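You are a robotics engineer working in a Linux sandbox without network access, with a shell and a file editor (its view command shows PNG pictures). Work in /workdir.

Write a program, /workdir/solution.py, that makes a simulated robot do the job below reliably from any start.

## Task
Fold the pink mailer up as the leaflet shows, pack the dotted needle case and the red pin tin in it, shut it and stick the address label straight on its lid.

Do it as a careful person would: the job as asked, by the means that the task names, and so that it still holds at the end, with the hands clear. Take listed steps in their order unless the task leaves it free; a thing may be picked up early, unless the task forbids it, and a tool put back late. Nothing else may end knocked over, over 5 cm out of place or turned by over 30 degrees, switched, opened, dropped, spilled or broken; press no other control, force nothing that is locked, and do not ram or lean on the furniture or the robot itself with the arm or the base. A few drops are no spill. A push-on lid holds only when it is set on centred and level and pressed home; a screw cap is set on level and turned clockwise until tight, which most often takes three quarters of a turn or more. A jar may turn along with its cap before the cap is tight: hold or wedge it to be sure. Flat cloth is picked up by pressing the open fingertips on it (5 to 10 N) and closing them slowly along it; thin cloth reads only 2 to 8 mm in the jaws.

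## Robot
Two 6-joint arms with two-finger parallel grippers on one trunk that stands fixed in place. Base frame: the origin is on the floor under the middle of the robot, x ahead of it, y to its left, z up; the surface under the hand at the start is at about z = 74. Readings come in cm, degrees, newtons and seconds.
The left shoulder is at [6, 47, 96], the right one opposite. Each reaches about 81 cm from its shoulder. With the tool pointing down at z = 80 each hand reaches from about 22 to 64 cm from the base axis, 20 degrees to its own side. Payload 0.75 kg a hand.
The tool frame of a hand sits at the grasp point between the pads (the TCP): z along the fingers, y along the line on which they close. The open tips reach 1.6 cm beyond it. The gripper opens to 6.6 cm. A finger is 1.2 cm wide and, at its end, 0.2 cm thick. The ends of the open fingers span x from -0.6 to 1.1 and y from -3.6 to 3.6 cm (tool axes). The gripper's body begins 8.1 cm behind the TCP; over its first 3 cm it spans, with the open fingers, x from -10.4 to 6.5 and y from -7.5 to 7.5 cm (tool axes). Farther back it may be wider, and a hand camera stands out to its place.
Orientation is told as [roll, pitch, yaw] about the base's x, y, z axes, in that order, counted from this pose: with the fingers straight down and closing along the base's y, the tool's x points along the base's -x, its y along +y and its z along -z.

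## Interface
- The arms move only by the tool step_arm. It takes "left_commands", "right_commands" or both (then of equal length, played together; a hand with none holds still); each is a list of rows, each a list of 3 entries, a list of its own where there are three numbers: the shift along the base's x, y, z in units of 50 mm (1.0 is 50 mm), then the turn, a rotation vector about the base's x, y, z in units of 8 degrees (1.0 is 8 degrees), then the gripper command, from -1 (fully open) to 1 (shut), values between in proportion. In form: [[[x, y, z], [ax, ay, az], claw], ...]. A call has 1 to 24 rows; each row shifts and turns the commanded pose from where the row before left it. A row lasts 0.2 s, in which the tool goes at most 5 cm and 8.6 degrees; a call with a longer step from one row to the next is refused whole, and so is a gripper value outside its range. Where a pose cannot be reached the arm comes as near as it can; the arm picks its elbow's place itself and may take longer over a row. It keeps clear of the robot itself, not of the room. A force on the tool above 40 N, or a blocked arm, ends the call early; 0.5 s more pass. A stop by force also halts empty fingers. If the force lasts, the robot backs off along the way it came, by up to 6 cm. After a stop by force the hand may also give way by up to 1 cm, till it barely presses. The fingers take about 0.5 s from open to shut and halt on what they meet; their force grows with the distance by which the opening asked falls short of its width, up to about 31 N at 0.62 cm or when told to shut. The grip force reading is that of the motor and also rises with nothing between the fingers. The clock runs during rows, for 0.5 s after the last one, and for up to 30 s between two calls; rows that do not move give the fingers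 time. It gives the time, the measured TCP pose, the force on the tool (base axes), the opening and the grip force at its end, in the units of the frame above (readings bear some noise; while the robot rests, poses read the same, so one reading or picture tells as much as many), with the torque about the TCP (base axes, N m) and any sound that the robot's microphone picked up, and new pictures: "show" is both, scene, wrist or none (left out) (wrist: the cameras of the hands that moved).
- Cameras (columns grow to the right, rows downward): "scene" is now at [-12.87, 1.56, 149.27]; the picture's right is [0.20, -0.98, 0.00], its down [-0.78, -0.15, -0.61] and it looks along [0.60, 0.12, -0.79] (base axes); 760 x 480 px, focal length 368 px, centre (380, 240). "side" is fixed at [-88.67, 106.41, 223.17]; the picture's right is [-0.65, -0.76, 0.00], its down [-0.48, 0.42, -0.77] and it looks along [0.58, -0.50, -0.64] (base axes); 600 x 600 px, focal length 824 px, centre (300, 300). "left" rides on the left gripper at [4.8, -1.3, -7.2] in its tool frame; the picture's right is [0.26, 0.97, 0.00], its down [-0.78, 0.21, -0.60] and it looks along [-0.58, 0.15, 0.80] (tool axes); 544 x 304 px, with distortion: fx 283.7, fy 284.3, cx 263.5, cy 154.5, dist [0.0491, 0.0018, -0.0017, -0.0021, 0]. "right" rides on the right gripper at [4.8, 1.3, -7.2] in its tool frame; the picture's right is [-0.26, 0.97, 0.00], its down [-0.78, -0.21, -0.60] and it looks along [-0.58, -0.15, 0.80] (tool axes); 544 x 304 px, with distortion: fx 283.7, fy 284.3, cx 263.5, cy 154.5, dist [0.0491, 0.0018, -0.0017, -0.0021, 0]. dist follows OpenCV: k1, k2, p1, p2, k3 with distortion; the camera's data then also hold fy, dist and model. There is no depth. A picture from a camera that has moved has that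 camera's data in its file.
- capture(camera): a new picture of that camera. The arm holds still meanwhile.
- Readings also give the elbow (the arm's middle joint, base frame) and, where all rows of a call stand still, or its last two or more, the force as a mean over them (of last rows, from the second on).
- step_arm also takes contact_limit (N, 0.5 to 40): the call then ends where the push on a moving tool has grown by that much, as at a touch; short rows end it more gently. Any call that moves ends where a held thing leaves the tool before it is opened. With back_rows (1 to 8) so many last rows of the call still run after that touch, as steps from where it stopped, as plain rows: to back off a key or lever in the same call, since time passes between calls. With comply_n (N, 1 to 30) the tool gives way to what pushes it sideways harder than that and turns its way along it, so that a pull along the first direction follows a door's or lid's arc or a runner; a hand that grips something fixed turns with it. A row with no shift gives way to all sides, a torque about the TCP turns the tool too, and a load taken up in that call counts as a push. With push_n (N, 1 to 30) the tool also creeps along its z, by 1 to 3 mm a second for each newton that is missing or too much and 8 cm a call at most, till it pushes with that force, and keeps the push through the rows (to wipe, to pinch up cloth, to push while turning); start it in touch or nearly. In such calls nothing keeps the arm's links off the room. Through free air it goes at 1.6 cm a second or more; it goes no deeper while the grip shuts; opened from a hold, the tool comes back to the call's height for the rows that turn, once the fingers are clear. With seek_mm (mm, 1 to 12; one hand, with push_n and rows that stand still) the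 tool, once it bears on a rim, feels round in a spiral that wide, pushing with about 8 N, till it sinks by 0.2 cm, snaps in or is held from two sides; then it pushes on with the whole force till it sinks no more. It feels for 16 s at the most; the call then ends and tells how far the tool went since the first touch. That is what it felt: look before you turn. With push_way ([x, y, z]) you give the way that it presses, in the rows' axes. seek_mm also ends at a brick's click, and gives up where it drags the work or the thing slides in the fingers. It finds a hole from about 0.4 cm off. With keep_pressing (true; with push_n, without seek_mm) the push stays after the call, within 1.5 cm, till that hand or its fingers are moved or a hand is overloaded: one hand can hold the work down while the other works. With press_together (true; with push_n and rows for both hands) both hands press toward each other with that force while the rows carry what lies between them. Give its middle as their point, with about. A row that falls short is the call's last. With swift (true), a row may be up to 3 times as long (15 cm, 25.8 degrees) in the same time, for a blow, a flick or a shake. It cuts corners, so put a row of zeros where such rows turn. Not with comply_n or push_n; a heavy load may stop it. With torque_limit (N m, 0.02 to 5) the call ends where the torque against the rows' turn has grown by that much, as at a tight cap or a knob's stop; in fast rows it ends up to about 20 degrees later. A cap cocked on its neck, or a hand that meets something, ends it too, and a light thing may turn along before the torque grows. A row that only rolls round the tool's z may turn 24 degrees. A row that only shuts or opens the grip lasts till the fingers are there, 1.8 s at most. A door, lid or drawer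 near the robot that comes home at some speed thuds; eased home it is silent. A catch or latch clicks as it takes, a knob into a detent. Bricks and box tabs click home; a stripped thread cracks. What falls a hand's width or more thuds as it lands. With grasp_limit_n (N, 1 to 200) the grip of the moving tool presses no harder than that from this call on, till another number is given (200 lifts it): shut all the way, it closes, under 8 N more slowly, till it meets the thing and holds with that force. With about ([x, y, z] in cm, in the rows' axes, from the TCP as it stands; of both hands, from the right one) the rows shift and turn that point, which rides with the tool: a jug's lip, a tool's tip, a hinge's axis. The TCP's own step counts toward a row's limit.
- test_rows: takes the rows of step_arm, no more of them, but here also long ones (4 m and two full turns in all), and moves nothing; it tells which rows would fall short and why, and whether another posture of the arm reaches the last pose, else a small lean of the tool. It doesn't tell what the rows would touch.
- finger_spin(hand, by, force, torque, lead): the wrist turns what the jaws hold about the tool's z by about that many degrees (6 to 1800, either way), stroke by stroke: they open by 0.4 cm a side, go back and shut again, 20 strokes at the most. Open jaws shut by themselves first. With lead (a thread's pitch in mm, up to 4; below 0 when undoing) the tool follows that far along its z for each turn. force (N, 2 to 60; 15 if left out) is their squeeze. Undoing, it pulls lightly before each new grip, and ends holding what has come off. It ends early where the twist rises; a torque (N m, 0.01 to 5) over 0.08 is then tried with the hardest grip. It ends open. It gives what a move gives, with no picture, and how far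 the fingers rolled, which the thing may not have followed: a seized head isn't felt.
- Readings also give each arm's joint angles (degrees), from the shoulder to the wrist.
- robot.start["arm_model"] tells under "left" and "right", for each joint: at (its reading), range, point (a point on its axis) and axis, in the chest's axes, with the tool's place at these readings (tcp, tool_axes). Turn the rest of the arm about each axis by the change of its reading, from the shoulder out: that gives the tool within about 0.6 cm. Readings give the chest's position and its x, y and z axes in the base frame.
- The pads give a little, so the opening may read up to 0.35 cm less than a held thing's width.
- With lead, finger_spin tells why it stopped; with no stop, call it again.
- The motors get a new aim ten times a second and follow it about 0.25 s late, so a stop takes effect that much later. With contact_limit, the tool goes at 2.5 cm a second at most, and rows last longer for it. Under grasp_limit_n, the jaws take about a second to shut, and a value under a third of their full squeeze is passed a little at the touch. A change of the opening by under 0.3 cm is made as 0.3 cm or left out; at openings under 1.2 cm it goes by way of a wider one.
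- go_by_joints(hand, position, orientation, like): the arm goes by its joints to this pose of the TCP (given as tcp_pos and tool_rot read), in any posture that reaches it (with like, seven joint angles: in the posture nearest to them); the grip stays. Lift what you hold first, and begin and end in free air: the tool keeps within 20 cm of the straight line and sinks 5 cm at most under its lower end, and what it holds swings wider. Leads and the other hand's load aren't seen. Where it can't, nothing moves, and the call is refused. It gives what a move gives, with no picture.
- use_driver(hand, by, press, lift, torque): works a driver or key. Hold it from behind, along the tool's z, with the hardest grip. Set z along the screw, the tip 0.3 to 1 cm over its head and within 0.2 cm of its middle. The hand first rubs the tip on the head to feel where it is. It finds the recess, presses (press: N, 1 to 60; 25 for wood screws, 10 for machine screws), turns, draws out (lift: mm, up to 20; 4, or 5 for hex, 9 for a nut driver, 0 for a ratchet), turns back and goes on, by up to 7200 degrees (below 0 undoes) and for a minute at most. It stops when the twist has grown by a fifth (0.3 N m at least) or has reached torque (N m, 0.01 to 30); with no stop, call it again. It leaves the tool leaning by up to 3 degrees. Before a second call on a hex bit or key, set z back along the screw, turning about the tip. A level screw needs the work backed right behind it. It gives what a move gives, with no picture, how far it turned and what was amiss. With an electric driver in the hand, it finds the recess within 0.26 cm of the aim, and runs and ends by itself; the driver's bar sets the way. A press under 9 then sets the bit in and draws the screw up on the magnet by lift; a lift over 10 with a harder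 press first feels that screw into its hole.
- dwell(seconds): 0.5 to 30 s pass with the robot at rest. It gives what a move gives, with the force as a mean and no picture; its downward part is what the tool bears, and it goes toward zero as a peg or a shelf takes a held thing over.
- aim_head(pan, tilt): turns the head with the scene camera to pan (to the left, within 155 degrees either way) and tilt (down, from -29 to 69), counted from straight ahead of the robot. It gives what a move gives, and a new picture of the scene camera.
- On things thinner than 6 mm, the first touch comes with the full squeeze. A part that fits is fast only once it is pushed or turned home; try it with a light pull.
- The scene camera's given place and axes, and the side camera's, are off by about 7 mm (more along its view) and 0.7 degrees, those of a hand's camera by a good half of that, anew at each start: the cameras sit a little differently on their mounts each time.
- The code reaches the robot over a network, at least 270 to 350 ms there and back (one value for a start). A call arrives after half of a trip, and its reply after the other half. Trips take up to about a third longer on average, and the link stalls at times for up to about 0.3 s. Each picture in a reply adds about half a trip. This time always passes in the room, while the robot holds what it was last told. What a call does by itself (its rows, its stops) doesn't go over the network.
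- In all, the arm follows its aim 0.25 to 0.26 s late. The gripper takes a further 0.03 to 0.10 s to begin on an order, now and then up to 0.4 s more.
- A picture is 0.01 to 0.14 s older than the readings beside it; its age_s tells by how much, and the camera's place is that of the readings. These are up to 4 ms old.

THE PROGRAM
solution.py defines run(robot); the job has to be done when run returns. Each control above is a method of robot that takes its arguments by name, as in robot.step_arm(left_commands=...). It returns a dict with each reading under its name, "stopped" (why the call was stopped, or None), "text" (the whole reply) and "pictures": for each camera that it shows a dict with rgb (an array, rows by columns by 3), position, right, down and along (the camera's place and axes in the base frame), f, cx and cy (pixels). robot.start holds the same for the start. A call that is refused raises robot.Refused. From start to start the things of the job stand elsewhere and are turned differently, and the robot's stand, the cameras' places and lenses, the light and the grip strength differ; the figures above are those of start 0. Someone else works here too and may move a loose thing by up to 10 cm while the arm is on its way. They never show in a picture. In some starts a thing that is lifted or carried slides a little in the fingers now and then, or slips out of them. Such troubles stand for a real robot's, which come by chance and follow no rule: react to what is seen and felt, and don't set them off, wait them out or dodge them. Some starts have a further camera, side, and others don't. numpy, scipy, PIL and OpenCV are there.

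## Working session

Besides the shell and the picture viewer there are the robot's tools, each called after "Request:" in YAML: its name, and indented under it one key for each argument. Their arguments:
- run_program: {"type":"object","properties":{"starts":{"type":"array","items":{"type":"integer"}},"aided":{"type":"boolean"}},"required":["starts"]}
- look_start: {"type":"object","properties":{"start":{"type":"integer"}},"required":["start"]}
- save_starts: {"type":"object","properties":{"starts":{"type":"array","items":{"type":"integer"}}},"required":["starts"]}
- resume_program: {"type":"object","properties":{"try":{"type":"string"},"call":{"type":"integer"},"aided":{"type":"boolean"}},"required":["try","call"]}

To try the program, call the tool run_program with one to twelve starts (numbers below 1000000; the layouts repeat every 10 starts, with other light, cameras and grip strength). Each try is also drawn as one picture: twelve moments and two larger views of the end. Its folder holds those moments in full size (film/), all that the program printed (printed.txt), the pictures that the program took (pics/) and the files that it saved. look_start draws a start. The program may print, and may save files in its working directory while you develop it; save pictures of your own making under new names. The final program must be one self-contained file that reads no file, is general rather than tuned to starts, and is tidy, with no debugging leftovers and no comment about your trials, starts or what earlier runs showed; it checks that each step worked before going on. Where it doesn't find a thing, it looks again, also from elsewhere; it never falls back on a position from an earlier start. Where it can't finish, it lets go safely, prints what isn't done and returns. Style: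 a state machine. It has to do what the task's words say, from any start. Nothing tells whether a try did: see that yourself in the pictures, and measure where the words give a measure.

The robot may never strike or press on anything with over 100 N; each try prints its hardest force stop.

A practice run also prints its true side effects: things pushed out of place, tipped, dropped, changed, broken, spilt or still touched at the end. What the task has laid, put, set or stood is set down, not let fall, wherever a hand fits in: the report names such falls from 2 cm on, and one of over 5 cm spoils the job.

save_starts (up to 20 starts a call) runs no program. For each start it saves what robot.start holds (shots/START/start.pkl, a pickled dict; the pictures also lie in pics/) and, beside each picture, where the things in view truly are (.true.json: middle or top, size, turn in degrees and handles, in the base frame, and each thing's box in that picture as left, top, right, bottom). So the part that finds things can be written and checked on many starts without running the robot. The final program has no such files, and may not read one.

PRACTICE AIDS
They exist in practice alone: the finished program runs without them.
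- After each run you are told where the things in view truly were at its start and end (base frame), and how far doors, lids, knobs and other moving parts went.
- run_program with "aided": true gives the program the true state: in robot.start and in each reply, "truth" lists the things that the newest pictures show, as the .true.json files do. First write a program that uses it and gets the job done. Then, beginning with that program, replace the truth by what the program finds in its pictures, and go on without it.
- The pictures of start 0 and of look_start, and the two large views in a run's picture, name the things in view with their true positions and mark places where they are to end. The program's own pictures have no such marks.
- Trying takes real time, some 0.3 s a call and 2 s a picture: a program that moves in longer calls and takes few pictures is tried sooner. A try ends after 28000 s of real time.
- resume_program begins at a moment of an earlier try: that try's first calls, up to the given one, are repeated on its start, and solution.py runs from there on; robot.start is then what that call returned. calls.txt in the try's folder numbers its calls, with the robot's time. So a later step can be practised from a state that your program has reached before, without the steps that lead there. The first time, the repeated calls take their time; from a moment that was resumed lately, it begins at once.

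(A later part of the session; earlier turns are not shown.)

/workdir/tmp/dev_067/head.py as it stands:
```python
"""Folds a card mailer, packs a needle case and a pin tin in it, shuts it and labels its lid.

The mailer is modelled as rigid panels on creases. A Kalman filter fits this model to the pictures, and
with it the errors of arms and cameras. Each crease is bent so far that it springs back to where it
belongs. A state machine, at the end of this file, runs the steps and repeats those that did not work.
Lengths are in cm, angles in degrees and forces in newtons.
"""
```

```bash
cd /workdir && python3 dev/final.py && diff tmp/solution_067.py solution.py; md5sum solution.py; cp solution.py tmp/solution_068.py; python3 -m pyflakes solution.py 2>&1 | head
```

```text
2209 lines; longest 130 ; over 130: []
512a513,520
> def white_balance(rgb):
>     """Gains that take a strong colour cast out of a camera's pictures, from one that shows mostly grey."""
>     colours = cv2.blur(np.float32(rgb), (5, 5)).reshape(-1, 3)
>     colours = colours[(colours.max(1) < 240) & (colours.min(1) > 20)]
>     cast = np.median(colours / colours[:, 1:2], 0) if len(colours) else np.ones(3)
>     return np.clip(cast, (0.95, 1, 0.88), (1.1, 1, 1.05)) / cast
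> 
> 
527,528c535,536
<     def __init__(self, name, picture, arm=None):
<         self.name, self.arm, self.rgb = name, arm, np.asarray(picture["rgb"])
---
>     def __init__(self, name, picture, gains, arm=None):
>         self.name, self.arm, self.rgb = name, arm, np.uint8(np.minimum(np.asarray(picture["rgb"]) * gains + 0.5, 255))
835a844
>         self.gains = {name: white_balance(picture["rgb"]) for name, picture in robot.start["pictures"].items()}
851c860
<         view = View(name, picture, {arm.name: arm for arm in self.arms}.get(name))
---
>         view = View(name, picture, self.gains[name], {arm.name: arm for arm in self.arms}.get(name))
1572,1573c1581,1584
<         grey = np.minimum(np.minimum(r, g), b)
<         return [np.uint8((grey > level * np.percentile(grey, 98)) & (r < 1.12 * g + 8)) for level in (0.45, 0.6, 0.72, 0.84)]
---
>         # Most of a picture is grey, which tells how red this camera shows white.
>         grey, cast = np.minimum(np.minimum(r, g), b), max(np.median(r / (g + 1)), 1.04)
>         return [np.uint8((grey > level * np.percentile(grey, 98)) & (r < 1.08 * cast * g + 8))
>                 for level in (0.45, 0.6, 0.72, 0.84)]
1825a1837,1839
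>         above = gaze(arm, middle, R, 9), R
>         if np.linalg.norm(arm.tip - middle) > 6:
>             self.travel({arm: above})
1834,1836c1848,1857
<         self.travel({arm: (gaze(arm, middle, R, 9), R), holder: self.look_pose(1)}, OPEN, show="wrist")
<         seen = spot("label", self.view(arm.name), middle[2], 0.3, middle, 4)
<         return seen
---
>         self.travel({arm: above, holder: self.look_pose(1)}, OPEN, show="wrist")
> 
>     def label_straight(self):
>         """Whether the newest picture of a hand shows the label lying straight on the lid."""
>         middle = self.label_place()
>         for arm in self.arms:
>             seen = spot("label", self.view(arm.name), middle[2], 0.3, middle, 4)
>             if seen and abs((seen.yaw - self.box.yaw) % 180 - 90) < 8:
>                 return True
>         return False
2088c2109,2110
<         label = self.smooth_label(self.left, self.right)
---
>         self.smooth_label(self.left, self.right)
>         straight = self.label_straight()
2090,2091c2112
<         return (label is not None and abs((label.yaw - self.box.yaw) % 180 - 90) < 8
<                 and self.box.angle["lid"] > 80)
---
>         return (straight or self.label_straight()) and self.box.angle["lid"] > 80
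5e1f69f2d2fc688e4ac36d779b50e26c  solution.py
python3.13: No module named pyflakes
```

Request:
run_program:
  starts: [92,93,94,95,96,97,98,99,100,101,102,103]
  aided: false

```text
start 92: the program ran to its end; ended at 1148 s after 376 calls; force stops 0; side effects: none; picture: runs/068_start92/film.png
truly, at the start (base frame, cm): pink mailer middle [34.0, 1.7, 75.0], turned -86.0 degrees; dotted needle case middle [49.6, 26.2, 75.7], turned 117.0 degrees; pink mailer inside top [34.4, 1.8, 75.2], turned -86.0 degrees; red pin tin middle [35.7, 30.5, 75.7], turned 91.0 degrees; address label middle [36.1, -26.8, 82.4], turned -92.0 degrees; pink mailer right back ear middle [42.5, -7.9, 75.0], turned to 0.0 degrees (shut 90.0, open 0.0); pink mailer right wall top middle [35.1, -12.4, 75.0], turned to -0.0 degrees (shut 90.0, open 0.0); pink mailer right outer wall middle [34.8, -9.3, 75.0], turned to 0.0 degrees (shut 90.0, open 0.0); pink mailer right inner wall middle [35.3, -15.4, 75.0], turned to -0.0 degrees (shut 90.0, open 0.0); label feeder middle [40.6, -26.9, 78.6], turned -92.0 degrees; pink mailer right lid wing middle [50.3, -6.3, 75.0], turned to 0.0 degrees (shut 90.0, open 0.0); pink mailer right front ear middle [27.0, -9.1, 75.0], turned to -0.0 degrees (shut 90.0, open 0.0); pink mailer back wall middle [41.9, 2.3, 75.0], turned to -0.0 degrees (shut 90.0, open 0.0); black project board middle [36.6, 2.2, 74.4], turned -92.0 degrees; pink mailer lid middle [49.6, 2.9, 75.0], turned to -0.0 degrees (shut 90.0, open 0.0); pink mailer left inner wall middle [32.7, 18.9, 75.0], turned to -0.0 degrees (shut 90.0, open 0.0)
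truly, at the end (base frame, cm): pink mailer middle [35.1, -1.2, 75.0], turned -90.0 degrees; dotted needle case middle [35.6, 2.3, 76.0], turned -1.0 degrees; pink mailer inside top [35.5, -1.2, 75.2], turned -90.0 degrees; red pin tin middle [35.7, -4.4, 76.0], turned 59.0 degrees; address label middle [35.6, -3.7, 80.5], turned -90.0 degrees; label feeder middle [40.8, -27.0, 78.6], turned -92.0 degrees; pink mailer right wall top middle [35.1, -9.3, 80.5], turned to 91.3 degrees (shut 90.0, open 0.0); pink mailer right front ear middle [32.1, -9.2, 77.7], turned to 89.4 degrees (shut 90.0, open 0.0); pink mailer right outer wall middle [35.1, -9.6, 77.8], turned to 89.5 degrees (shut 90.0, open 0.0); pink mailer right inner wall middle [35.1, -8.9, 77.9], turned to 88.0 degrees (shut 90.0, open 0.0); pink mailer right lid wing middle [35.1, -8.4, 78.3], turned to 91.4 degrees (shut 90.0, open 0.0); pink mailer right back ear middle [37.9, -9.3, 77.6], turned to 89.4 degrees (shut 90.0, open 0.0); pink mailer left wall top middle [35.1, 6.8, 80.5], turned to 92.4 degrees (shut 90.0, open 0.0); pink mailer left front ear middle [32.2, 6.8, 77.7], turned to 89.4 degrees (shut 90.0, open 0.0); pink mailer left outer wall middle [35.1, 7.1, 77.8], turned to 89.5 degrees (shut 90.0, open 0.0); pink mailer left inner wall middle [35.1, 6.4, 77.8], turned to 86.9 degrees (shut 90.0, open 0.0)
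truly, parts that move: pink mailer right back ear turns from 90 (shut) to 0 (open) degrees: 0 at the start, -17.6 to 150.5 on the way, 89.4 at the end; pink mailer right wall top turns from 90 (shut) to 0 (open) degrees: -0 at the start, -0 to 98.6 on the way, 91.3 at the end; pink mailer right outer wall turns from 90 (shut) to 0 (open) degrees: 0 at the start, -0.3 to 90.5 on the way, 89.5 at the end; pink mailer right inner wall turns from 90 (shut) to 0 (open) degrees: -0 at the start, -0 to 100.7 on the way, 88 at the end; pink mailer right lid wing turns from 90 (shut) to 0 (open) degrees: 0 at the start, -1.3 to 160.5 on the way, 91.4 at the end; pink mailer right front ear turns from 90 (shut) to 0 (open) degrees: -0 at the start, -64.9 to 144.1 on the way, 89.4 at the end; pink mailer back wall turns from 90 (shut) to 0 (open) degrees: -0 at the start, -0.2 to 144.1 on the way, 91.4 at the end; pink mailer lid turns from 90 (shut) to 0 (open) degrees: -0 at the start, -40.5 to 91.5 on the way, 91.2 at the end
Once more: place the mailer.
Once more: lift the flaps.
The mailer is folded, packed, shut and labelled.

start 93: the program ran to its end; ended at 1195 s after 384 calls; force stops 0; side effects: none; picture: runs/068_start93/film.png
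truly, at the start (base frame, cm): pink mailer middle [31.0, 3.3, 75.0], turned -63.0 degrees; dotted needle case middle [49.7, 36.8, 75.7], turned 57.0 degrees; pink mailer inside top [31.4, 3.4, 75.2], turned -63.0 degrees; red pin tin middle [36.6, 40.0, 75.3], turned -25.0 degrees; address label middle [36.9, -27.0, 82.4], turned -90.0 degrees; pink mailer right outer wall middle [36.0, -6.7, 75.0], turned to 0.0 degrees (shut 90.0, open 0.0); pink mailer right wall top middle [37.4, -9.4, 75.0], turned to -0.0 degrees (shut 90.0, open 0.0); pink mailer right front ear middle [28.7, -9.4, 75.0], turned to -0.0 degrees (shut 90.0, open 0.0); pink mailer right inner wall middle [38.7, -12.1, 75.0], turned to -0.0 degrees (shut 90.0, open 0.0); pink mailer right back ear middle [42.5, -2.4, 75.0], turned to 0.0 degrees (shut 90.0, open 0.0); black project board middle [36.1, 2.0, 74.4], turned -90.0 degrees; pink mailer left lid wing middle [40.9, 18.5, 75.0], turned to 0.0 degrees (shut 90.0, open 0.0); pink mailer front wall middle [24.0, -0.3, 75.0], turned to 0.0 degrees (shut 90.0, open 0.0); pink mailer back wall middle [38.1, 6.8, 75.0], turned to -0.0 degrees (shut 90.0, open 0.0); pink mailer left back ear middle [33.3, 15.9, 75.0], turned to 0.0 degrees (shut 90.0, open 0.0); label feeder middle [41.4, -27.0, 78.6], turned -90.0 degrees
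truly, at the end (base frame, cm): pink mailer middle [36.2, -1.6, 75.0], turned -93.0 degrees; dotted needle case middle [36.9, 2.0, 76.0], turned 2.0 degrees; pink mailer inside top [36.6, -1.7, 75.2], turned -93.0 degrees; red pin tin middle [36.8, -5.0, 76.0], turned -59.0 degrees; address label middle [36.5, -4.1, 80.5], turned -93.0 degrees; label feeder middle [41.6, -27.0, 78.6], turned -90.0 degrees; pink mailer right wall top middle [35.8, -9.7, 80.5], turned to 90.4 degrees (shut 90.0, open 0.0); pink mailer right front ear middle [32.8, -9.5, 77.7], turned to 89.4 degrees (shut 90.0, open 0.0); pink mailer right outer wall middle [35.8, -10.0, 77.8], turned to 89.5 degrees (shut 90.0, open 0.0); pink mailer right inner wall middle [35.8, -9.3, 77.9], turned to 88.9 degrees (shut 90.0, open 0.0); pink mailer right lid wing middle [35.9, -8.7, 78.3], turned to 93.7 degrees (shut 90.0, open 0.0); pink mailer right back ear middle [38.6, -9.8, 77.6], turned to 89.4 degrees (shut 90.0, open 0.0); pink mailer left wall top middle [36.7, 6.4, 80.5], turned to 91.2 degrees (shut 90.0, open 0.0); pink mailer left front ear middle [33.8, 6.5, 77.7], turned to 89.4 degrees (shut 90.0, open 0.0); pink mailer left outer wall middle [36.7, 6.7, 77.8], turned to 89.5 degrees (shut 90.0, open 0.0); pink mailer left inner wall middle [36.7, 6.0, 77.9], turned to 88.1 degrees (shut 90.0, open 0.0)
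truly, parts that move: pink mailer right outer wall turns from 90 (shut) to 0 (open) degrees: 0 at the start, -0.2 to 90.5 on the way, 89.5 at the end; pink mailer right wall top turns from 90 (shut) to 0 (open) degrees: -0 at the start, -0.7 to 96.2 on the way, 90.4 at the end; pink mailer right front ear turns from 90 (shut) to 0 (open) degrees: -0 at the start, -27.9 to 148.1 on the way, 89.4 at the end; pink mailer right inner wall turns from 90 (shut) to 0 (open) degrees: -0 at the start, -0 to 109.6 on the way, 88.9 at the end; pink mailer right back ear turns from 90 (shut) to 0 (open) degrees: 0 at the start, -21 to 147.8 on the way, 89.4 at the end; pink mailer left lid wing turns from 90 (shut) to 0 (open) degrees: 0 at the start, -2.2 to 158.4 on the way, 91.1 at the end; pink mailer front wall turns from 90 (shut) to 0 (open) degrees: 0 at the start, 0 to 147 on the way, 89.1 at the end; pink mailer back wall turns from 90 (shut) to 0 (open) degrees: -0 at the start, -0.1 to 145.5 on the way, 91.4 at the end
Once more: place the mailer.
Once more: lift the flaps.
Once more: place the mailer.
Once more: lift the flaps.
The mailer is folded, packed, shut and labelled.

start 94: the program ran to its end; ended at 1202 s after 386 calls; force stops 0; side effects: none; picture: runs/068_start94/film.png
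truly, at the start (base frame, cm): pink mailer middle [33.8, -4.3, 75.0], turned -57.0 degrees; dotted needle case middle [50.6, 22.2, 75.7], turned 36.0 degrees; pink mailer inside top [34.1, -4.0, 75.2], turned -57.0 degrees; red pin tin middle [29.9, 30.0, 75.7], turned 141.0 degrees; address label middle [36.9, -32.4, 82.4], turned -93.0 degrees; pink mailer left back ear middle [34.7, 8.6, 75.0], turned to 0.0 degrees (shut 90.0, open 0.0); pink mailer left inner wall middle [24.4, 10.2, 75.0], turned to -0.0 degrees (shut 90.0, open 0.0); pink mailer left wall top middle [26.1, 7.6, 75.0], turned to -0.0 degrees (shut 90.0, open 0.0); pink mailer left lid wing middle [41.9, 12.0, 75.0], turned to 0.0 degrees (shut 90.0, open 0.0); pink mailer left outer wall middle [27.7, 5.1, 75.0], turned to 0.0 degrees (shut 90.0, open 0.0); pink mailer back wall middle [40.4, 0.1, 75.0], turned to -0.0 degrees (shut 90.0, open 0.0); pink mailer lid middle [46.9, 4.3, 75.0], turned to -0.0 degrees (shut 90.0, open 0.0); pink mailer left front ear middle [21.7, 0.1, 75.0], turned to -0.0 degrees (shut 90.0, open 0.0); black project board middle [37.9, -3.4, 74.4], turned -93.0 degrees; pink mailer tuck flap middle [53.1, 8.3, 75.0], turned to -0.0 degrees (shut 90.0, open 0.0); pink mailer right front ear middle [32.9, -17.1, 75.0], turned to -0.0 degrees (shut 90.0, open 0.0)
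truly, at the end (base frame, cm): pink mailer middle [36.0, -1.3, 75.0], turned -92.0 degrees; dotted needle case middle [36.4, 2.3, 76.0], turned -2.0 degrees; pink mailer inside top [36.4, -1.4, 75.2], turned -92.0 degrees; red pin tin middle [36.2, -4.3, 76.0], turned 79.0 degrees; address label middle [36.2, -3.6, 80.5], turned -91.0 degrees; label feeder middle [41.6, -32.6, 78.6], turned -93.0 degrees; pink mailer right wall top middle [35.8, -9.4, 80.5], turned to 91.0 degrees (shut 90.0, open 0.0); pink mailer right front ear middle [32.8, -9.3, 77.7], turned to 89.4 degrees (shut 90.0, open 0.0); pink mailer right outer wall middle [35.8, -9.7, 77.8], turned to 89.5 degrees (shut 90.0, open 0.0); pink mailer right inner wall middle [35.8, -9.0, 77.9], turned to 88.2 degrees (shut 90.0, open 0.0); pink mailer right lid wing middle [35.9, -8.4, 78.3], turned to 93.4 degrees (shut 90.0, open 0.0); pink mailer left wall top middle [36.2, 6.7, 80.6], turned to 89.2 degrees (shut 90.0, open 0.0); pink mailer right back ear middle [38.6, -9.4, 77.6], turned to 89.4 degrees (shut 90.0, open 0.0); pink mailer left front ear middle [33.3, 6.7, 77.7], turned to 89.4 degrees (shut 90.0, open 0.0); pink mailer left outer wall middle [36.2, 7.0, 77.8], turned to 89.5 degrees (shut 90.0, open 0.0); pink mailer left inner wall middle [36.2, 6.3, 77.9], turned to 90.1 degrees (shut 90.0, open 0.0)
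truly, parts that move: pink mailer left back ear turns from 90 (shut) to 0 (open) degrees: 0 at the start, -45.5 to 148.3 on the way, 89.4 at the end; pink mailer left inner wall turns from 90 (shut) to 0 (open) degrees: -0 at the start, -0 to 109.9 on the way, 90.1 at the end; pink mailer left wall top turns from 90 (shut) to 0 (open) degrees: -0 at the start, -0 to 94.1 on the way, 89.2 at the end; pink mailer left lid wing turns from 90 (shut) to 0 (open) degrees: 0 at the start, -3.3 to 161.7 on the way, 91.3 at the end; pink mailer left outer wall turns from 90 (shut) to 0 (open) degrees: 0 at the start, -0.2 to 90.6 on the way, 89.5 at the end; pink mailer back wall turns from 90 (shut) to 0 (open) degrees: -0 at the start, -0.1 to 147 on the way, 91.3 at the end; pink mailer lid turns from 90 (shut) to 0 (open) degrees: -0 at the start, -38.5 to 91.5 on the way, 91.2 at the end; pink mailer left front ear turns from 90 (shut) to 0 (open) degrees: -0 at the start, -69.5 to 142.6 on the way, 89.4 at the end
Once more: fold the left side.
Once more: latch the left side.
Once more: pack the needle case.
The mailer is folded, packed, shut and labelled.

start 95: the program ran to its end; ended at 1213 s after 396 calls; force stops 0; side effects: none; picture: runs/068_start95/film.png
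truly, at the start (base frame, cm): pink mailer middle [39.4, -9.0, 75.0], turned -90.0 degrees; dotted needle case middle [58.7, 27.3, 75.7], turned 93.0 degrees; pink mailer inside top [39.8, -9.0, 75.2], turned -90.0 degrees; red pin tin middle [42.6, 28.8, 75.3], turned 34.0 degrees; address label middle [47.1, -37.9, 82.4], turned -90.0 degrees; pink mailer left inner wall middle [39.3, 8.2, 75.0], turned to -0.0 degrees (shut 90.0, open 0.0); pink mailer left wall top middle [39.4, 5.2, 75.0], turned to -0.0 degrees (shut 90.0, open 0.0); pink mailer left front ear middle [31.6, 1.2, 75.0], turned to -0.0 degrees (shut 90.0, open 0.0); pink mailer left outer wall middle [39.4, 2.1, 75.0], turned to -0.0 degrees (shut 90.0, open 0.0); pink mailer left back ear middle [47.1, 1.3, 75.0], turned to 0.0 degrees (shut 90.0, open 0.0); pink mailer front wall middle [31.6, -9.0, 75.0], turned to 0.0 degrees (shut 90.0, open 0.0); pink mailer right front ear middle [31.7, -19.2, 75.0], turned to -0.0 degrees (shut 90.0, open 0.0); pink mailer right outer wall middle [39.5, -20.1, 75.0], turned to -0.0 degrees (shut 90.0, open 0.0); pink mailer right wall top middle [39.5, -23.2, 75.0], turned to -0.0 degrees (shut 90.0, open 0.0); pink mailer right inner wall middle [39.5, -26.2, 75.0], turned to -0.0 degrees (shut 90.0, open 0.0); pink mailer right back ear middle [47.2, -19.2, 75.0], turned to 0.0 degrees (shut 90.0, open 0.0)
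truly, at the end (base frame, cm): pink mailer middle [36.3, -1.4, 75.0], turned -96.0 degrees; dotted needle case middle [37.1, 2.0, 76.0], turned 170.0 degrees; pink mailer inside top [36.7, -1.4, 75.2], turned -96.0 degrees; red pin tin middle [36.6, -4.6, 76.0], turned -2.0 degrees; address label middle [36.3, -3.8, 80.5], turned -95.0 degrees; label feeder middle [51.8, -38.0, 78.6], turned -90.0 degrees; pink mailer right wall top middle [35.5, -9.4, 80.5], turned to 90.5 degrees (shut 90.0, open 0.0); pink mailer right outer wall middle [35.5, -9.7, 77.8], turned to 89.5 degrees (shut 90.0, open 0.0); pink mailer right front ear middle [32.6, -9.1, 77.7], turned to 89.4 degrees (shut 90.0, open 0.0); pink mailer right inner wall middle [35.6, -9.0, 77.9], turned to 88.8 degrees (shut 90.0, open 0.0); pink mailer right lid wing middle [35.7, -8.6, 78.3], turned to 89.1 degrees (shut 90.0, open 0.0); pink mailer right back ear middle [38.4, -9.6, 77.6], turned to 89.4 degrees (shut 90.0, open 0.0); pink mailer left wall top middle [37.1, 6.6, 80.5], turned to 92.5 degrees (shut 90.0, open 0.0); pink mailer left front ear middle [34.2, 6.9, 77.7], turned to 89.4 degrees (shut 90.0, open 0.0); pink mailer left outer wall middle [37.2, 6.9, 77.8], turned to 89.5 degrees (shut 90.0, open 0.0); pink mailer left inner wall middle [37.1, 6.2, 77.9], turned to 86.7 degrees (shut 90.0, open 0.0)
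truly, parts that move: pink mailer left inner wall turns from 90 (shut) to 0 (open) degrees: -0 at the start, -0.4 to 102.4 on the way, 86.7 at the end; pink mailer left wall top turns from 90 (shut) to 0 (open) degrees: -0 at the start, -0 to 94.9 on the way, 92.5 at the end; pink mailer left front ear turns from 90 (shut) to 0 (open) degrees: -0 at the start, -63.7 to 142.9 on the way, 89.4 at the end; pink mailer left outer wall turns from 90 (shut) to 0 (open) degrees: -0 at the start, -0.2 to 90.5 on the way, 89.5 at the end; pink mailer left back ear turns from 90 (shut) to 0 (open) degrees: 0 at the start, -44 to 149.1 on the way, 89.4 at the end; pink mailer front wall turns from 90 (shut) to 0 (open) degrees: 0 at the start, 0 to 156.6 on the way, 89.1 at the end; pink mailer right front ear turns from 90 (shut) to 0 (open) degrees: -0 at the start, -63.7 to 143 on the way, 89.4 at the end; pink mailer right outer wall turns from 90 (shut) to 0 (open) degrees: -0 at the start, -0.2 to 90.5 on the way, 89.5 at the end
Once more: place the mailer.
Once more: place the mailer.
Once more: lift the flaps.
The mailer is folded, packed, shut and labelled.

start 96: the program ran to its end; ended at 1167 s after 369 calls; force stops 0; side effects: none; picture: runs/068_start96/film.png
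truly, at the start (base frame, cm): pink mailer middle [29.6, -3.6, 75.0], turned -91.0 degrees; dotted needle case middle [46.8, 23.9, 75.7], turned -99.0 degrees; pink mailer inside top [30.0, -3.6, 75.2], turned -91.0 degrees; red pin tin middle [29.1, 20.5, 75.7], turned -108.0 degrees; address label middle [36.5, -32.8, 82.4], turned -91.0 degrees; pink mailer right outer wall middle [29.4, -14.7, 75.0], turned to 0.0 degrees (shut 90.0, open 0.0); pink mailer right wall top middle [29.3, -17.8, 75.0], turned to -0.0 degrees (shut 90.0, open 0.0); pink mailer right back ear middle [37.1, -14.0, 75.0], turned to 0.0 degrees (shut 90.0, open 0.0); pink mailer right inner wall middle [29.2, -20.8, 75.0], turned to -0.0 degrees (shut 90.0, open 0.0); pink mailer left inner wall middle [30.0, 13.6, 75.0], turned to -0.0 degrees (shut 90.0, open 0.0); pink mailer left wall top middle [30.0, 10.6, 75.0], turned to -0.0 degrees (shut 90.0, open 0.0); pink mailer right front ear middle [21.6, -13.6, 75.0], turned to -0.0 degrees (shut 90.0, open 0.0); pink mailer back wall middle [37.5, -3.8, 75.0], turned to -0.0 degrees (shut 90.0, open 0.0); pink mailer left back ear middle [37.6, 6.5, 75.0], turned to 0.0 degrees (shut 90.0, open 0.0); black project board middle [36.6, -3.7, 74.4], turned -91.0 degrees; pink mailer left outer wall middle [29.9, 7.5, 75.0], turned to 0.0 degrees (shut 90.0, open 0.0)
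truly, at the end (base frame, cm): pink mailer middle [35.3, -1.0, 75.0], turned -91.0 degrees; dotted needle case middle [35.9, 2.3, 76.0], turned 178.0 degrees; pink mailer inside top [35.7, -1.0, 75.2], turned -91.0 degrees; red pin tin middle [35.4, -4.2, 76.0], turned -167.0 degrees; address label middle [35.5, -3.4, 80.5], turned -91.0 degrees; label feeder middle [41.1, -32.9, 78.6], turned -91.0 degrees; pink mailer right wall top middle [35.2, -9.0, 80.5], turned to 92.4 degrees (shut 90.0, open 0.0); pink mailer right front ear middle [32.2, -9.0, 77.7], turned to 89.4 degrees (shut 90.0, open 0.0); pink mailer right outer wall middle [35.2, -9.4, 77.8], turned to 89.5 degrees (shut 90.0, open 0.0); pink mailer right inner wall middle [35.2, -8.6, 77.8], turned to 86.8 degrees (shut 90.0, open 0.0); pink mailer left wall top middle [35.4, 7.0, 80.6], turned to 89.2 degrees (shut 90.0, open 0.0); pink mailer right lid wing middle [35.2, -8.0, 78.3], turned to 95.3 degrees (shut 90.0, open 0.0); pink mailer right back ear middle [38.0, -9.1, 77.6], turned to 89.4 degrees (shut 90.0, open 0.0); pink mailer left front ear middle [32.5, 7.1, 77.7], turned to 89.4 degrees (shut 90.0, open 0.0); pink mailer left outer wall middle [35.4, 7.4, 77.8], turned to 89.5 degrees (shut 90.0, open 0.0); pink mailer left inner wall middle [35.4, 6.6, 77.9], turned to 90.1 degrees (shut 90.0, open 0.0)
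truly, parts that move: pink mailer right outer wall turns from 90 (shut) to 0 (open) degrees: 0 at the start, -0.3 to 90.5 on the way, 89.5 at the end; pink mailer right wall top turns from 90 (shut) to 0 (open) degrees: -0 at the start, -0 to 98.4 on the way, 92.4 at the end; pink mailer right back ear turns from 90 (shut) to 0 (open) degrees: 0 at the start, -18.3 to 147.6 on the way, 89.4 at the end; pink mailer right inner wall turns from 90 (shut) to 0 (open) degrees: -0 at the start, -0 to 100.8 on the way, 86.8 at the end; pink mailer left inner wall turns from 90 (shut) to 0 (open) degrees: -0 at the start, -0.5 to 108.8 on the way, 90.1 at the end; pink mailer left wall top turns from 90 (shut) to 0 (open) degrees: -0 at the start, -0 to 94.1 on the way, 89.2 at the end; pink mailer right front ear turns from 90 (shut) to 0 (open) degrees: -0 at the start, -63.1 to 146.8 on the way, 89.4 at the end; pink mailer back wall turns from 90 (shut) to 0 (open) degrees: -0 at the start, -0.1 to 144.4 on the way, 91.4 at the end
The mailer is folded, packed, shut and labelled.

start 97: the program ran to its end; ended at 1126 s after 362 calls; force stops 0; side effects: none; picture: runs/068_start97/film.png
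truly, at the start (base frame, cm): pink mailer middle [34.7, 1.0, 75.0], turned -95.0 degrees; dotted needle case middle [54.7, 28.8, 75.7], turned 35.0 degrees; pink mailer inside top [35.1, 1.0, 75.2], turned -95.0 degrees; red pin tin middle [31.1, 30.2, 75.7], turned 161.0 degrees; address label middle [40.8, -32.6, 82.4], turned -91.0 degrees; pink mailer right outer wall middle [33.8, -10.0, 75.0], turned to 0.0 degrees (shut 90.0, open 0.0); pink mailer right wall top middle [33.5, -13.1, 75.0], turned to -0.0 degrees (shut 90.0, open 0.0); pink mailer right back ear middle [41.6, -9.8, 75.0], turned to 0.0 degrees (shut 90.0, open 0.0); pink mailer left inner wall middle [36.2, 18.2, 75.0], turned to -0.0 degrees (shut 90.0, open 0.0); pink mailer left wall top middle [35.9, 15.2, 75.0], turned to -0.0 degrees (shut 90.0, open 0.0); pink mailer right front ear middle [26.1, -8.5, 75.0], turned to -0.0 degrees (shut 90.0, open 0.0); pink mailer right inner wall middle [33.3, -16.1, 75.0], turned to -0.0 degrees (shut 90.0, open 0.0); black project board middle [40.9, -3.6, 74.4], turned -91.0 degrees; pink mailer left outer wall middle [35.7, 12.1, 75.0], turned to 0.0 degrees (shut 90.0, open 0.0); pink mailer back wall middle [42.6, 0.4, 75.0], turned to -0.0 degrees (shut 90.0, open 0.0); pink mailer left back ear middle [43.3, 10.6, 75.0], turned to 0.0 degrees (shut 90.0, open 0.0)
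truly, at the end (base frame, cm): pink mailer middle [35.7, -0.8, 75.0], turned -91.0 degrees; dotted needle case middle [36.6, 2.5, 76.0], turned 1.0 degrees; pink mailer inside top [36.1, -0.8, 75.2], turned -91.0 degrees; red pin tin middle [36.3, -4.1, 76.0], turned 101.0 degrees; address label middle [35.9, -3.1, 80.5], turned -90.0 degrees; label feeder middle [45.4, -32.8, 78.6], turned -91.0 degrees; pink mailer right wall top middle [35.6, -8.8, 80.5], turned to 92.3 degrees (shut 90.0, open 0.0); pink mailer right front ear middle [32.6, -8.8, 77.7], turned to 89.4 degrees (shut 90.0, open 0.0); pink mailer right outer wall middle [35.6, -9.2, 77.8], turned to 89.5 degrees (shut 90.0, open 0.0); pink mailer right inner wall middle [35.6, -8.4, 77.9], turned to 86.9 degrees (shut 90.0, open 0.0); pink mailer right lid wing middle [35.7, -7.9, 78.3], turned to 93.2 degrees (shut 90.0, open 0.0); pink mailer left wall top middle [35.8, 7.2, 80.5], turned to 90.7 degrees (shut 90.0, open 0.0); pink mailer right back ear middle [38.4, -8.9, 77.6], turned to 89.4 degrees (shut 90.0, open 0.0); pink mailer left front ear middle [32.9, 7.2, 77.7], turned to 89.4 degrees (shut 90.0, open 0.0); pink mailer left outer wall middle [35.8, 7.5, 77.8], turned to 89.5 degrees (shut 90.0, open 0.0); pink mailer left inner wall middle [35.8, 6.8, 77.9], turned to 88.6 degrees (shut 90.0, open 0.0)
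truly, parts that move: pink mailer right outer wall turns from 90 (shut) to 0 (open) degrees: 0 at the start, -0.4 to 90.5 on the way, 89.5 at the end; pink mailer right wall top turns from 90 (shut) to 0 (open) degrees: -0 at the start, -0 to 98.5 on the way, 92.3 at the end; pink mailer right back ear turns from 90 (shut) to 0 (open) degrees: 0 at the start, -27.9 to 149.1 on the way, 89.4 at the end; pink mailer left inner wall turns from 90 (shut) to 0 (open) degrees: -0 at the start, -0 to 100.7 on the way, 88.6 at the end; pink mailer left wall top turns from 90 (shut) to 0 (open) degrees: -0 at the start, -0 to 94.7 on the way, 90.7 at the end; pink mailer right front ear turns from 90 (shut) to 0 (open) degrees: -0 at the start, -35.4 to 145.7 on the way, 89.4 at the end; pink mailer right inner wall turns from 90 (shut) to 0 (open) degrees: -0 at the start, -0 to 100.6 on the way, 86.9 at the end; pink mailer left outer wall turns from 90 (shut) to 0 (open) degrees: 0 at the start, -0.2 to 90.7 on the way, 89.5 at the end
The mailer is folded, packed, shut and labelled.

start 98: the program ran to its end; ended at 1238 s after 402 calls; force stops 0; side effects: none; picture: runs/068_start98/film.png
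truly, at the start (base frame, cm): pink mailer middle [44.4, -12.6, 75.0], turned 10.0 degrees; dotted needle case middle [50.4, 23.7, 75.7], turned -48.0 degrees; pink mailer inside top [44.4, -12.2, 75.2], turned 10.0 degrees; red pin tin middle [28.3, 17.2, 75.7], turned 116.0 degrees; address label middle [41.8, -37.1, 82.4], turned -90.0 degrees; pink mailer left front ear middle [35.7, -22.0, 75.0], turned to -0.0 degrees (shut 90.0, open 0.0); pink mailer left outer wall middle [33.5, -14.5, 75.0], turned to 0.0 degrees (shut 90.0, open 0.0); pink mailer left wall top middle [30.5, -15.0, 75.0], turned to -0.0 degrees (shut 90.0, open 0.0); pink mailer left inner wall middle [27.5, -15.5, 75.0], turned to -0.0 degrees (shut 90.0, open 0.0); pink mailer front wall middle [45.8, -20.3, 75.0], turned to 0.0 degrees (shut 90.0, open 0.0); pink mailer left back ear middle [33.0, -6.7, 75.0], turned to 0.0 degrees (shut 90.0, open 0.0); label feeder middle [46.4, -37.1, 78.6], turned -90.0 degrees; black project board middle [41.3, -8.1, 74.4], turned -90.0 degrees; pink mailer back wall middle [43.1, -4.8, 75.0], turned to -0.0 degrees (shut 90.0, open 0.0); pink mailer right front ear middle [55.8, -18.5, 75.0], turned to -0.0 degrees (shut 90.0, open 0.0); pink mailer right outer wall middle [55.4, -10.7, 75.0], turned to -0.0 degrees (shut 90.0, open 0.0)
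truly, at the end (base frame, cm): pink mailer middle [35.9, -2.3, 75.0], turned -90.0 degrees; dotted needle case middle [36.3, 1.2, 76.0], turned 180.0 degrees; pink mailer inside top [36.3, -2.3, 75.2], turned -90.0 degrees; red pin tin middle [36.6, -5.5, 76.0], turned 27.0 degrees; address label middle [36.3, -4.8, 80.5], turned -89.0 degrees; label feeder middle [46.5, -37.1, 78.6], turned -90.0 degrees; pink mailer right wall top middle [35.9, -10.3, 80.6], turned to 88.4 degrees (shut 90.0, open 0.0); pink mailer right front ear middle [33.0, -10.3, 77.7], turned to 89.4 degrees (shut 90.0, open 0.0); pink mailer right outer wall middle [35.9, -10.6, 77.8], turned to 89.5 degrees (shut 90.0, open 0.0); pink mailer right inner wall middle [35.9, -9.9, 77.9], turned to 90.8 degrees (shut 90.0, open 0.0); pink mailer right lid wing middle [36.0, -9.3, 78.3], turned to 93.5 degrees (shut 90.0, open 0.0); pink mailer right back ear middle [38.8, -10.3, 77.6], turned to 89.4 degrees (shut 90.0, open 0.0); pink mailer left wall top middle [35.9, 5.8, 80.6], turned to 88.5 degrees (shut 90.0, open 0.0); pink mailer left front ear middle [33.0, 5.8, 77.7], turned to 89.4 degrees (shut 90.0, open 0.0); pink mailer left outer wall middle [35.9, 6.1, 77.8], turned to 89.5 degrees (shut 90.0, open 0.0); pink mailer left inner wall middle [35.9, 5.4, 77.9], turned to 90.8 degrees (shut 90.0, open 0.0)
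truly, parts that move: pink mailer left front ear turns from 90 (shut) to 0 (open) degrees: -0 at the start, -64 to 144.8 on the way, 89.4 at the end; pink mailer left outer wall turns from 90 (shut) to 0 (open) degrees: 0 at the start, -0.2 to 91 on the way, 89.5 at the end; pink mailer left wall top turns from 90 (shut) to 0 (open) degrees: -0 at the start, -0 to 94.1 on the way, 88.5 at the end; pink mailer left inner wall turns from 90 (shut) to 0 (open) degrees: -0 at the start, -0 to 110.4 on the way, 90.8 at the end; pink mailer front wall turns from 90 (shut) to 0 (open) degrees: 0 at the start, 0 to 156.7 on the way, 89.1 at the end; pink mailer left back ear turns from 90 (shut) to 0 (open) degrees: 0 at the start, -42.1 to 150 on the way, 89.4 at the end; pink mailer back wall turns from 90 (shut) to 0 (open) degrees: -0 at the start, -0.2 to 142.9 on the way, 91.4 at the end; pink mailer right front ear turns from 90 (shut) to 0 (open) degrees: -0 at the start, -64 to 146.3 on the way, 89.4 at the end
Once more: place the mailer.
Once more: lift the flaps.
Once more: fold the right side.
Once more: latch the right side.
The mailer is folded, packed, shut and labelled.

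start 99: the program ran to its end; ended at 1219 s after 387 calls; force stops 1, the hardest at 40 N; side effects: none; picture: runs/068_start99/film.png
truly, at the start (base frame, cm): pink mailer middle [40.2, 1.2, 75.0], turned -92.0 degrees; dotted needle case middle [63.4, 25.4, 75.7], turned -116.0 degrees; pink mailer inside top [40.6, 1.2, 75.2], turned -92.0 degrees; red pin tin middle [31.4, 24.9, 75.7], turned -109.0 degrees; address label middle [46.9, -28.0, 82.4], turned -92.0 degrees; pink mailer left inner wall middle [40.7, 18.4, 75.0], turned to -0.0 degrees (shut 90.0, open 0.0); pink mailer left wall top middle [40.6, 15.4, 75.0], turned to -0.0 degrees (shut 90.0, open 0.0); pink mailer left outer wall middle [40.5, 12.3, 75.0], turned to 0.0 degrees (shut 90.0, open 0.0); pink mailer left front ear middle [32.7, 11.7, 75.0], turned to -0.0 degrees (shut 90.0, open 0.0); pink mailer left back ear middle [48.3, 11.2, 75.0], turned to 0.0 degrees (shut 90.0, open 0.0); pink mailer front wall middle [32.3, 1.5, 75.0], turned to 0.0 degrees (shut 90.0, open 0.0); pink mailer back wall middle [48.1, 1.0, 75.0], turned to -0.0 degrees (shut 90.0, open 0.0); pink mailer left lid wing middle [56.2, 10.0, 75.0], turned to 0.0 degrees (shut 90.0, open 0.0); black project board middle [47.2, 1.0, 74.4], turned -92.0 degrees; pink mailer right front ear middle [32.2, -8.8, 75.0], turned to -0.0 degrees (shut 90.0, open 0.0); pink mailer right outer wall middle [39.9, -9.8, 75.0], turned to 0.0 degrees (shut 90.0, open 0.0)
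truly, at the end (base frame, cm): pink mailer middle [36.1, -1.8, 75.0], turned -91.0 degrees; dotted needle case middle [37.1, 1.9, 76.0], turned 180.0 degrees; pink mailer inside top [36.5, -1.8, 75.2], turned -91.0 degrees; address label middle [36.4, -4.1, 80.5], turned -90.0 degrees; label feeder middle [51.7, -28.2, 78.6], turned -92.0 degrees; pink mailer right wall top middle [36.0, -9.8, 80.5], turned to 90.1 degrees (shut 90.0, open 0.0); pink mailer right front ear middle [33.0, -9.7, 77.7], turned to 89.4 degrees (shut 90.0, open 0.0); pink mailer right outer wall middle [35.9, -10.1, 77.8], turned to 89.5 degrees (shut 90.0, open 0.0); pink mailer right inner wall middle [36.0, -9.4, 77.9], turned to 89.1 degrees (shut 90.0, open 0.0); pink mailer right lid wing middle [36.0, -9.0, 78.3], turned to 90.5 degrees (shut 90.0, open 0.0); pink mailer right back ear middle [38.8, -9.9, 77.6], turned to 89.4 degrees (shut 90.0, open 0.0); pink mailer left wall top middle [36.3, 6.2, 80.5], turned to 93.8 degrees (shut 90.0, open 0.0); pink mailer left front ear middle [33.4, 6.3, 77.7], turned to 89.4 degrees (shut 90.0, open 0.0); pink mailer left outer wall middle [36.3, 6.6, 77.8], turned to 89.5 degrees (shut 90.0, open 0.0); pink mailer left inner wall middle [36.3, 5.8, 77.8], turned to 85.4 degrees (shut 90.0, open 0.0); pink mailer left lid wing middle [36.4, 5.3, 78.3], turned to 94.1 degrees (shut 90.0, open 0.0)
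truly, parts that move: pink mailer left inner wall turns from 90 (shut) to 0 (open) degrees: -0 at the start, -0 to 105.5 on the way, 85.4 at the end; pink mailer left wall top turns from 90 (shut) to 0 (open) degrees: -0 at the start, -0 to 94.1 on the way, 93.8 at the end; pink mailer left outer wall turns from 90 (shut) to 0 (open) degrees: 0 at the start, -0.2 to 92.2 on the way, 89.5 at the end; pink mailer left front ear turns from 90 (shut) to 0 (open) degrees: -0 at the start, -69.6 to 143.9 on the way, 89.4 at the end; pink mailer left back ear turns from 90 (shut) to 0 (open) degrees: 0 at the start, -41.2 to 153.5 on the way, 89.5 at the end; pink mailer front wall turns from 90 (shut) to 0 (open) degrees: 0 at the start, 0 to 158.4 on the way, 89.1 at the end; pink mailer back wall turns from 90 (shut) to 0 (open) degrees: -0 at the start, -0.2 to 143.2 on the way, 91.4 at the end; pink mailer left lid wing turns from 90 (shut) to 0 (open) degrees: 0 at the start, -1.6 to 162.9 on the way, 94.1 at the end
Once more: place the mailer.
Once more: lift the flaps.
Interrupted: stopped in row 3 (right hand): the force on the tool passed its limit at 40 N (the readings are from after the stop); the commanded pose is now the measured one
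Once more: place the mailer.
Once more: lift the flaps.
Once more: raise the right side.
The mailer is folded, packed, shut and labelled.

start 100: the program ran to its end; ended at 1162 s after 378 calls; force stops 0; side effects: none; picture: runs/068_start100/film.png
truly, at the start (base frame, cm): pink mailer middle [40.1, -9.2, 75.0], turned 5.0 degrees; dotted needle case middle [56.9, 28.1, 75.7], turned 62.0 degrees; pink mailer inside top [40.1, -8.8, 75.2], turned 5.0 degrees; red pin tin middle [32.0, 26.3, 75.7], turned -23.0 degrees; address label middle [40.8, -29.2, 82.4], turned -91.0 degrees; pink mailer tuck flap middle [38.0, 13.8, 75.0], turned to -0.0 degrees (shut 90.0, open 0.0); pink mailer lid middle [38.7, 6.4, 75.0], turned to -0.0 degrees (shut 90.0, open 0.0); pink mailer left lid wing middle [29.5, 5.6, 75.0], turned to 0.0 degrees (shut 90.0, open 0.0); pink mailer left front ear middle [30.7, -17.8, 75.0], turned to -0.0 degrees (shut 90.0, open 0.0); pink mailer left outer wall middle [29.1, -10.2, 75.0], turned to -0.0 degrees (shut 90.0, open 0.0); pink mailer back wall middle [39.4, -1.3, 75.0], turned to -0.0 degrees (shut 90.0, open 0.0); pink mailer left wall top middle [26.0, -10.5, 75.0], turned to -0.0 degrees (shut 90.0, open 0.0); pink mailer right lid wing middle [47.8, 7.3, 75.0], turned to 0.0 degrees (shut 90.0, open 0.0); pink mailer left back ear middle [29.2, -2.4, 75.0], turned to 0.0 degrees (shut 90.0, open 0.0); black project board middle [41.0, -0.2, 74.4], turned -91.0 degrees; pink mailer front wall middle [40.9, -17.0, 75.0], turned to 0.0 degrees (shut 90.0, open 0.0)
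truly, at the end (base frame, cm): pink mailer middle [35.7, -1.8, 75.0], turned -91.0 degrees; dotted needle case middle [36.3, 1.5, 76.0], turned -1.0 degrees; pink mailer inside top [36.1, -1.8, 75.2], turned -91.0 degrees; red pin tin middle [36.1, -5.1, 76.0], turned -83.0 degrees; address label middle [35.9, -4.1, 80.5], turned -90.0 degrees; label feeder middle [45.4, -29.3, 78.6], turned -91.0 degrees; pink mailer right wall top middle [35.5, -9.8, 80.5], turned to 91.2 degrees (shut 90.0, open 0.0); pink mailer right front ear middle [32.6, -9.7, 77.7], turned to 89.4 degrees (shut 90.0, open 0.0); pink mailer right outer wall middle [35.5, -10.1, 77.8], turned to 89.5 degrees (shut 90.0, open 0.0); pink mailer right inner wall middle [35.5, -9.4, 77.9], turned to 88.1 degrees (shut 90.0, open 0.0); pink mailer right lid wing middle [35.6, -8.9, 78.3], turned to 92.5 degrees (shut 90.0, open 0.0); pink mailer right back ear middle [38.4, -9.8, 77.6], turned to 89.4 degrees (shut 90.0, open 0.0); pink mailer left wall top middle [35.8, 6.3, 80.5], turned to 90.6 degrees (shut 90.0, open 0.0); pink mailer left front ear middle [32.8, 6.3, 77.7], turned to 89.4 degrees (shut 90.0, open 0.0); pink mailer left outer wall middle [35.8, 6.6, 77.8], turned to 89.5 degrees (shut 90.0, open 0.0); pink mailer left inner wall middle [35.8, 5.9, 77.9], turned to 88.7 degrees (shut 90.0, open 0.0)
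truly, parts that move: pink mailer tuck flap turns from 90 (shut) to 0 (open) degrees: -0 at the start, -8.9 to 127.6 on the way, 88.3 at the end; pink mailer lid turns from 90 (shut) to 0 (open) degrees: -0 at the start, -39.1 to 91.5 on the way, 91.3 at the end; pink mailer left lid wing turns from 90 (shut) to 0 (open) degrees: 0 at the start, -3.8 to 161.1 on the way, 92.9 at the end; pink mailer left front ear turns from 90 (shut) to 0 (open) degrees: -0 at the start, -41 to 145 on the way, 89.4 at the end; pink mailer left outer wall turns from 90 (shut) to 0 (open) degrees: -0 at the start, -0.2 to 90.5 on the way, 89.5 at the end; pink mailer back wall turns from 90 (shut) to 0 (open) degrees: -0 at the start, -0.2 to 148.5 on the way, 91.4 at the end; pink mailer left wall top turns from 90 (shut) to 0 (open) degrees: -0 at the start, -0 to 94.1 on the way, 90.6 at the end; pink mailer right lid wing turns from 90 (shut) to 0 (open) degrees: 0 at the start, -1.9 to 160.8 on the way, 92.5 at the end
Once more: place the mailer.
Once more: lift the flaps.
The mailer is folded, packed, shut and labelled.

start 101: the program ran to its end; ended at 1170 s after 381 calls; force stops 0; side effects: none; picture: runs/068_start101/film.png
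truly, at the start (base frame, cm): pink mailer middle [34.7, 0.3, 75.0], turned -115.0 degrees; dotted needle case middle [48.2, 31.8, 75.7], turned -90.0 degrees; pink mailer inside top [35.1, 0.1, 75.2], turned -115.0 degrees; red pin tin middle [29.5, 24.2, 75.7], turned 29.0 degrees; address label middle [44.5, -31.6, 82.4], turned -87.0 degrees; pink mailer left inner wall middle [42.1, 15.8, 75.0], turned to -0.0 degrees (shut 90.0, open 0.0); pink mailer right outer wall middle [29.9, -9.8, 75.0], turned to 0.0 degrees (shut 90.0, open 0.0); pink mailer right back ear middle [37.3, -12.3, 75.0], turned to 0.0 degrees (shut 90.0, open 0.0); pink mailer right wall top middle [28.6, -12.6, 75.0], turned to -0.0 degrees (shut 90.0, open 0.0); pink mailer left wall top middle [40.8, 13.1, 75.0], turned to -0.0 degrees (shut 90.0, open 0.0); pink mailer right inner wall middle [27.3, -15.3, 75.0], turned to -0.0 degrees (shut 90.0, open 0.0); pink mailer left front ear middle [32.1, 12.8, 75.0], turned to -0.0 degrees (shut 90.0, open 0.0); pink mailer left outer wall middle [39.5, 10.3, 75.0], turned to 0.0 degrees (shut 90.0, open 0.0); pink mailer right front ear middle [23.3, -5.7, 75.0], turned to -0.0 degrees (shut 90.0, open 0.0); pink mailer right lid wing middle [44.9, -14.8, 75.0], turned to 0.0 degrees (shut 90.0, open 0.0); pink mailer back wall middle [41.8, -3.1, 75.0], turned to -0.0 degrees (shut 90.0, open 0.0)
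truly, at the end (base frame, cm): pink mailer middle [35.7, -1.4, 75.0], turned -90.0 degrees; dotted needle case middle [36.2, 2.0, 76.0], turned -180.0 degrees; pink mailer inside top [36.1, -1.4, 75.2], turned -90.0 degrees; red pin tin middle [36.5, -4.7, 76.0], turned -31.0 degrees; address label middle [36.1, -3.9, 80.5], turned -90.0 degrees; label feeder middle [49.2, -31.4, 78.6], turned -87.0 degrees; pink mailer right wall top middle [35.7, -9.5, 80.5], turned to 91.3 degrees (shut 90.0, open 0.0); pink mailer right front ear middle [32.8, -9.5, 77.7], turned to 89.4 degrees (shut 90.0, open 0.0); pink mailer right outer wall middle [35.7, -9.8, 77.8], turned to 89.5 degrees (shut 90.0, open 0.0); pink mailer right inner wall middle [35.7, -9.1, 77.9], turned to 87.9 degrees (shut 90.0, open 0.0); pink mailer right lid wing middle [35.8, -8.5, 78.3], turned to 94.6 degrees (shut 90.0, open 0.0); pink mailer left wall top middle [35.7, 6.6, 80.5], turned to 94.4 degrees (shut 90.0, open 0.0); pink mailer right back ear middle [38.6, -9.4, 77.6], turned to 89.4 degrees (shut 90.0, open 0.0); pink mailer left front ear middle [32.7, 6.6, 77.7], turned to 89.4 degrees (shut 90.0, open 0.0); pink mailer left outer wall middle [35.7, 6.9, 77.8], turned to 89.5 degrees (shut 90.0, open 0.0); pink mailer left inner wall middle [35.7, 6.2, 77.8], turned to 84.8 degrees (shut 90.0, open 0.0)
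truly, parts that move: pink mailer left inner wall turns from 90 (shut) to 0 (open) degrees: -0 at the start, -0 to 104 on the way, 84.8 at the end; pink mailer right outer wall turns from 90 (shut) to 0 (open) degrees: 0 at the start, -0.2 to 90.6 on the way, 89.5 at the end; pink mailer right back ear turns from 90 (shut) to 0 (open) degrees: 0 at the start, -23.2 to 152.5 on the way, 89.4 at the end; pink mailer right wall top turns from 90 (shut) to 0 (open) degrees: -0 at the start, -0 to 98.5 on the way, 91.3 at the end; pink mailer left wall top turns from 90 (shut) to 0 (open) degrees: -0 at the start, -0 to 94.9 on the way, 94.4 at the end; pink mailer right inner wall turns from 90 (shut) to 0 (open) degrees: -0 at the start, -0 to 100.7 on the way, 87.9 at the end; pink mailer left front ear turns from 90 (shut) to 0 (open) degrees: -0 at the start, -39 to 143.9 on the way, 89.4 at the end; pink mailer left outer wall turns from 90 (shut) to 0 (open) degrees: 0 at the start, -0.2 to 91.5 on the way, 89.5 at the end
Once more: place the mailer.
Once more: place the mailer.
Once more: lift the flaps.
The mailer is folded, packed, shut and labelled.

start 102: the program ran to its end; ended at 1300 s after 413 calls; force stops 0; side effects: none; picture: runs/068_start102/film.png
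truly, at the start (base frame, cm): pink mailer middle [34.0, 1.7, 75.0], turned -86.0 degrees; dotted needle case middle [49.6, 26.1, 75.7], turned 117.0 degrees; pink mailer inside top [34.4, 1.7, 75.2], turned -86.0 degrees; red pin tin middle [35.7, 30.5, 75.7], turned 91.0 degrees; address label middle [36.1, -26.8, 82.4], turned -92.0 degrees; pink mailer left wall top middle [33.0, 15.9, 75.0], turned to -0.0 degrees (shut 90.0, open 0.0); pink mailer left inner wall middle [32.7, 18.8, 75.0], turned to -0.0 degrees (shut 90.0, open 0.0); pink mailer left outer wall middle [33.2, 12.8, 75.0], turned to 0.0 degrees (shut 90.0, open 0.0); pink mailer right front ear middle [27.0, -9.1, 75.0], turned to -0.0 degrees (shut 90.0, open 0.0); pink mailer left front ear middle [25.5, 11.3, 75.0], turned to -0.0 degrees (shut 90.0, open 0.0); pink mailer front wall middle [26.2, 1.1, 75.0], turned to 0.0 degrees (shut 90.0, open 0.0); pink mailer right outer wall middle [34.8, -9.4, 75.0], turned to 0.0 degrees (shut 90.0, open 0.0); pink mailer right wall top middle [35.0, -12.4, 75.0], turned to -0.0 degrees (shut 90.0, open 0.0); pink mailer left back ear middle [41.0, 12.5, 75.0], turned to 0.0 degrees (shut 90.0, open 0.0); pink mailer right inner wall middle [35.3, -15.4, 75.0], turned to -0.0 degrees (shut 90.0, open 0.0); black project board middle [36.6, 2.2, 74.4], turned -92.0 degrees
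truly, at the end (base frame, cm): pink mailer middle [35.2, -1.0, 75.0], turned -92.0 degrees; dotted needle case middle [35.9, 2.7, 76.0], turned -2.0 degrees; pink mailer inside top [35.6, -1.1, 75.2], turned -92.0 degrees; red pin tin middle [35.9, -4.0, 76.0], turned 61.0 degrees; address label middle [35.6, -3.2, 80.5], turned -90.0 degrees; label feeder middle [40.8, -27.0, 78.6], turned -92.0 degrees; pink mailer right wall top middle [35.0, -9.1, 80.5], turned to 90.8 degrees (shut 90.0, open 0.0); pink mailer right front ear middle [32.1, -9.0, 77.7], turned to 89.4 degrees (shut 90.0, open 0.0); pink mailer right outer wall middle [35.0, -9.4, 77.8], turned to 89.5 degrees (shut 90.0, open 0.0); pink mailer right inner wall middle [35.0, -8.7, 77.9], turned to 88.4 degrees (shut 90.0, open 0.0); pink mailer right lid wing middle [35.1, -8.2, 78.3], turned to 92.1 degrees (shut 90.0, open 0.0); pink mailer right back ear middle [37.9, -9.1, 77.6], turned to 89.4 degrees (shut 90.0, open 0.0); pink mailer left wall top middle [35.5, 7.0, 80.5], turned to 90.4 degrees (shut 90.0, open 0.0); pink mailer left front ear middle [32.5, 7.0, 77.7], turned to 89.4 degrees (shut 90.0, open 0.0); pink mailer left outer wall middle [35.5, 7.3, 77.8], turned to 89.5 degrees (shut 90.0, open 0.0); pink mailer left inner wall middle [35.5, 6.6, 77.9], turned to 88.8 degrees (shut 90.0, open 0.0)
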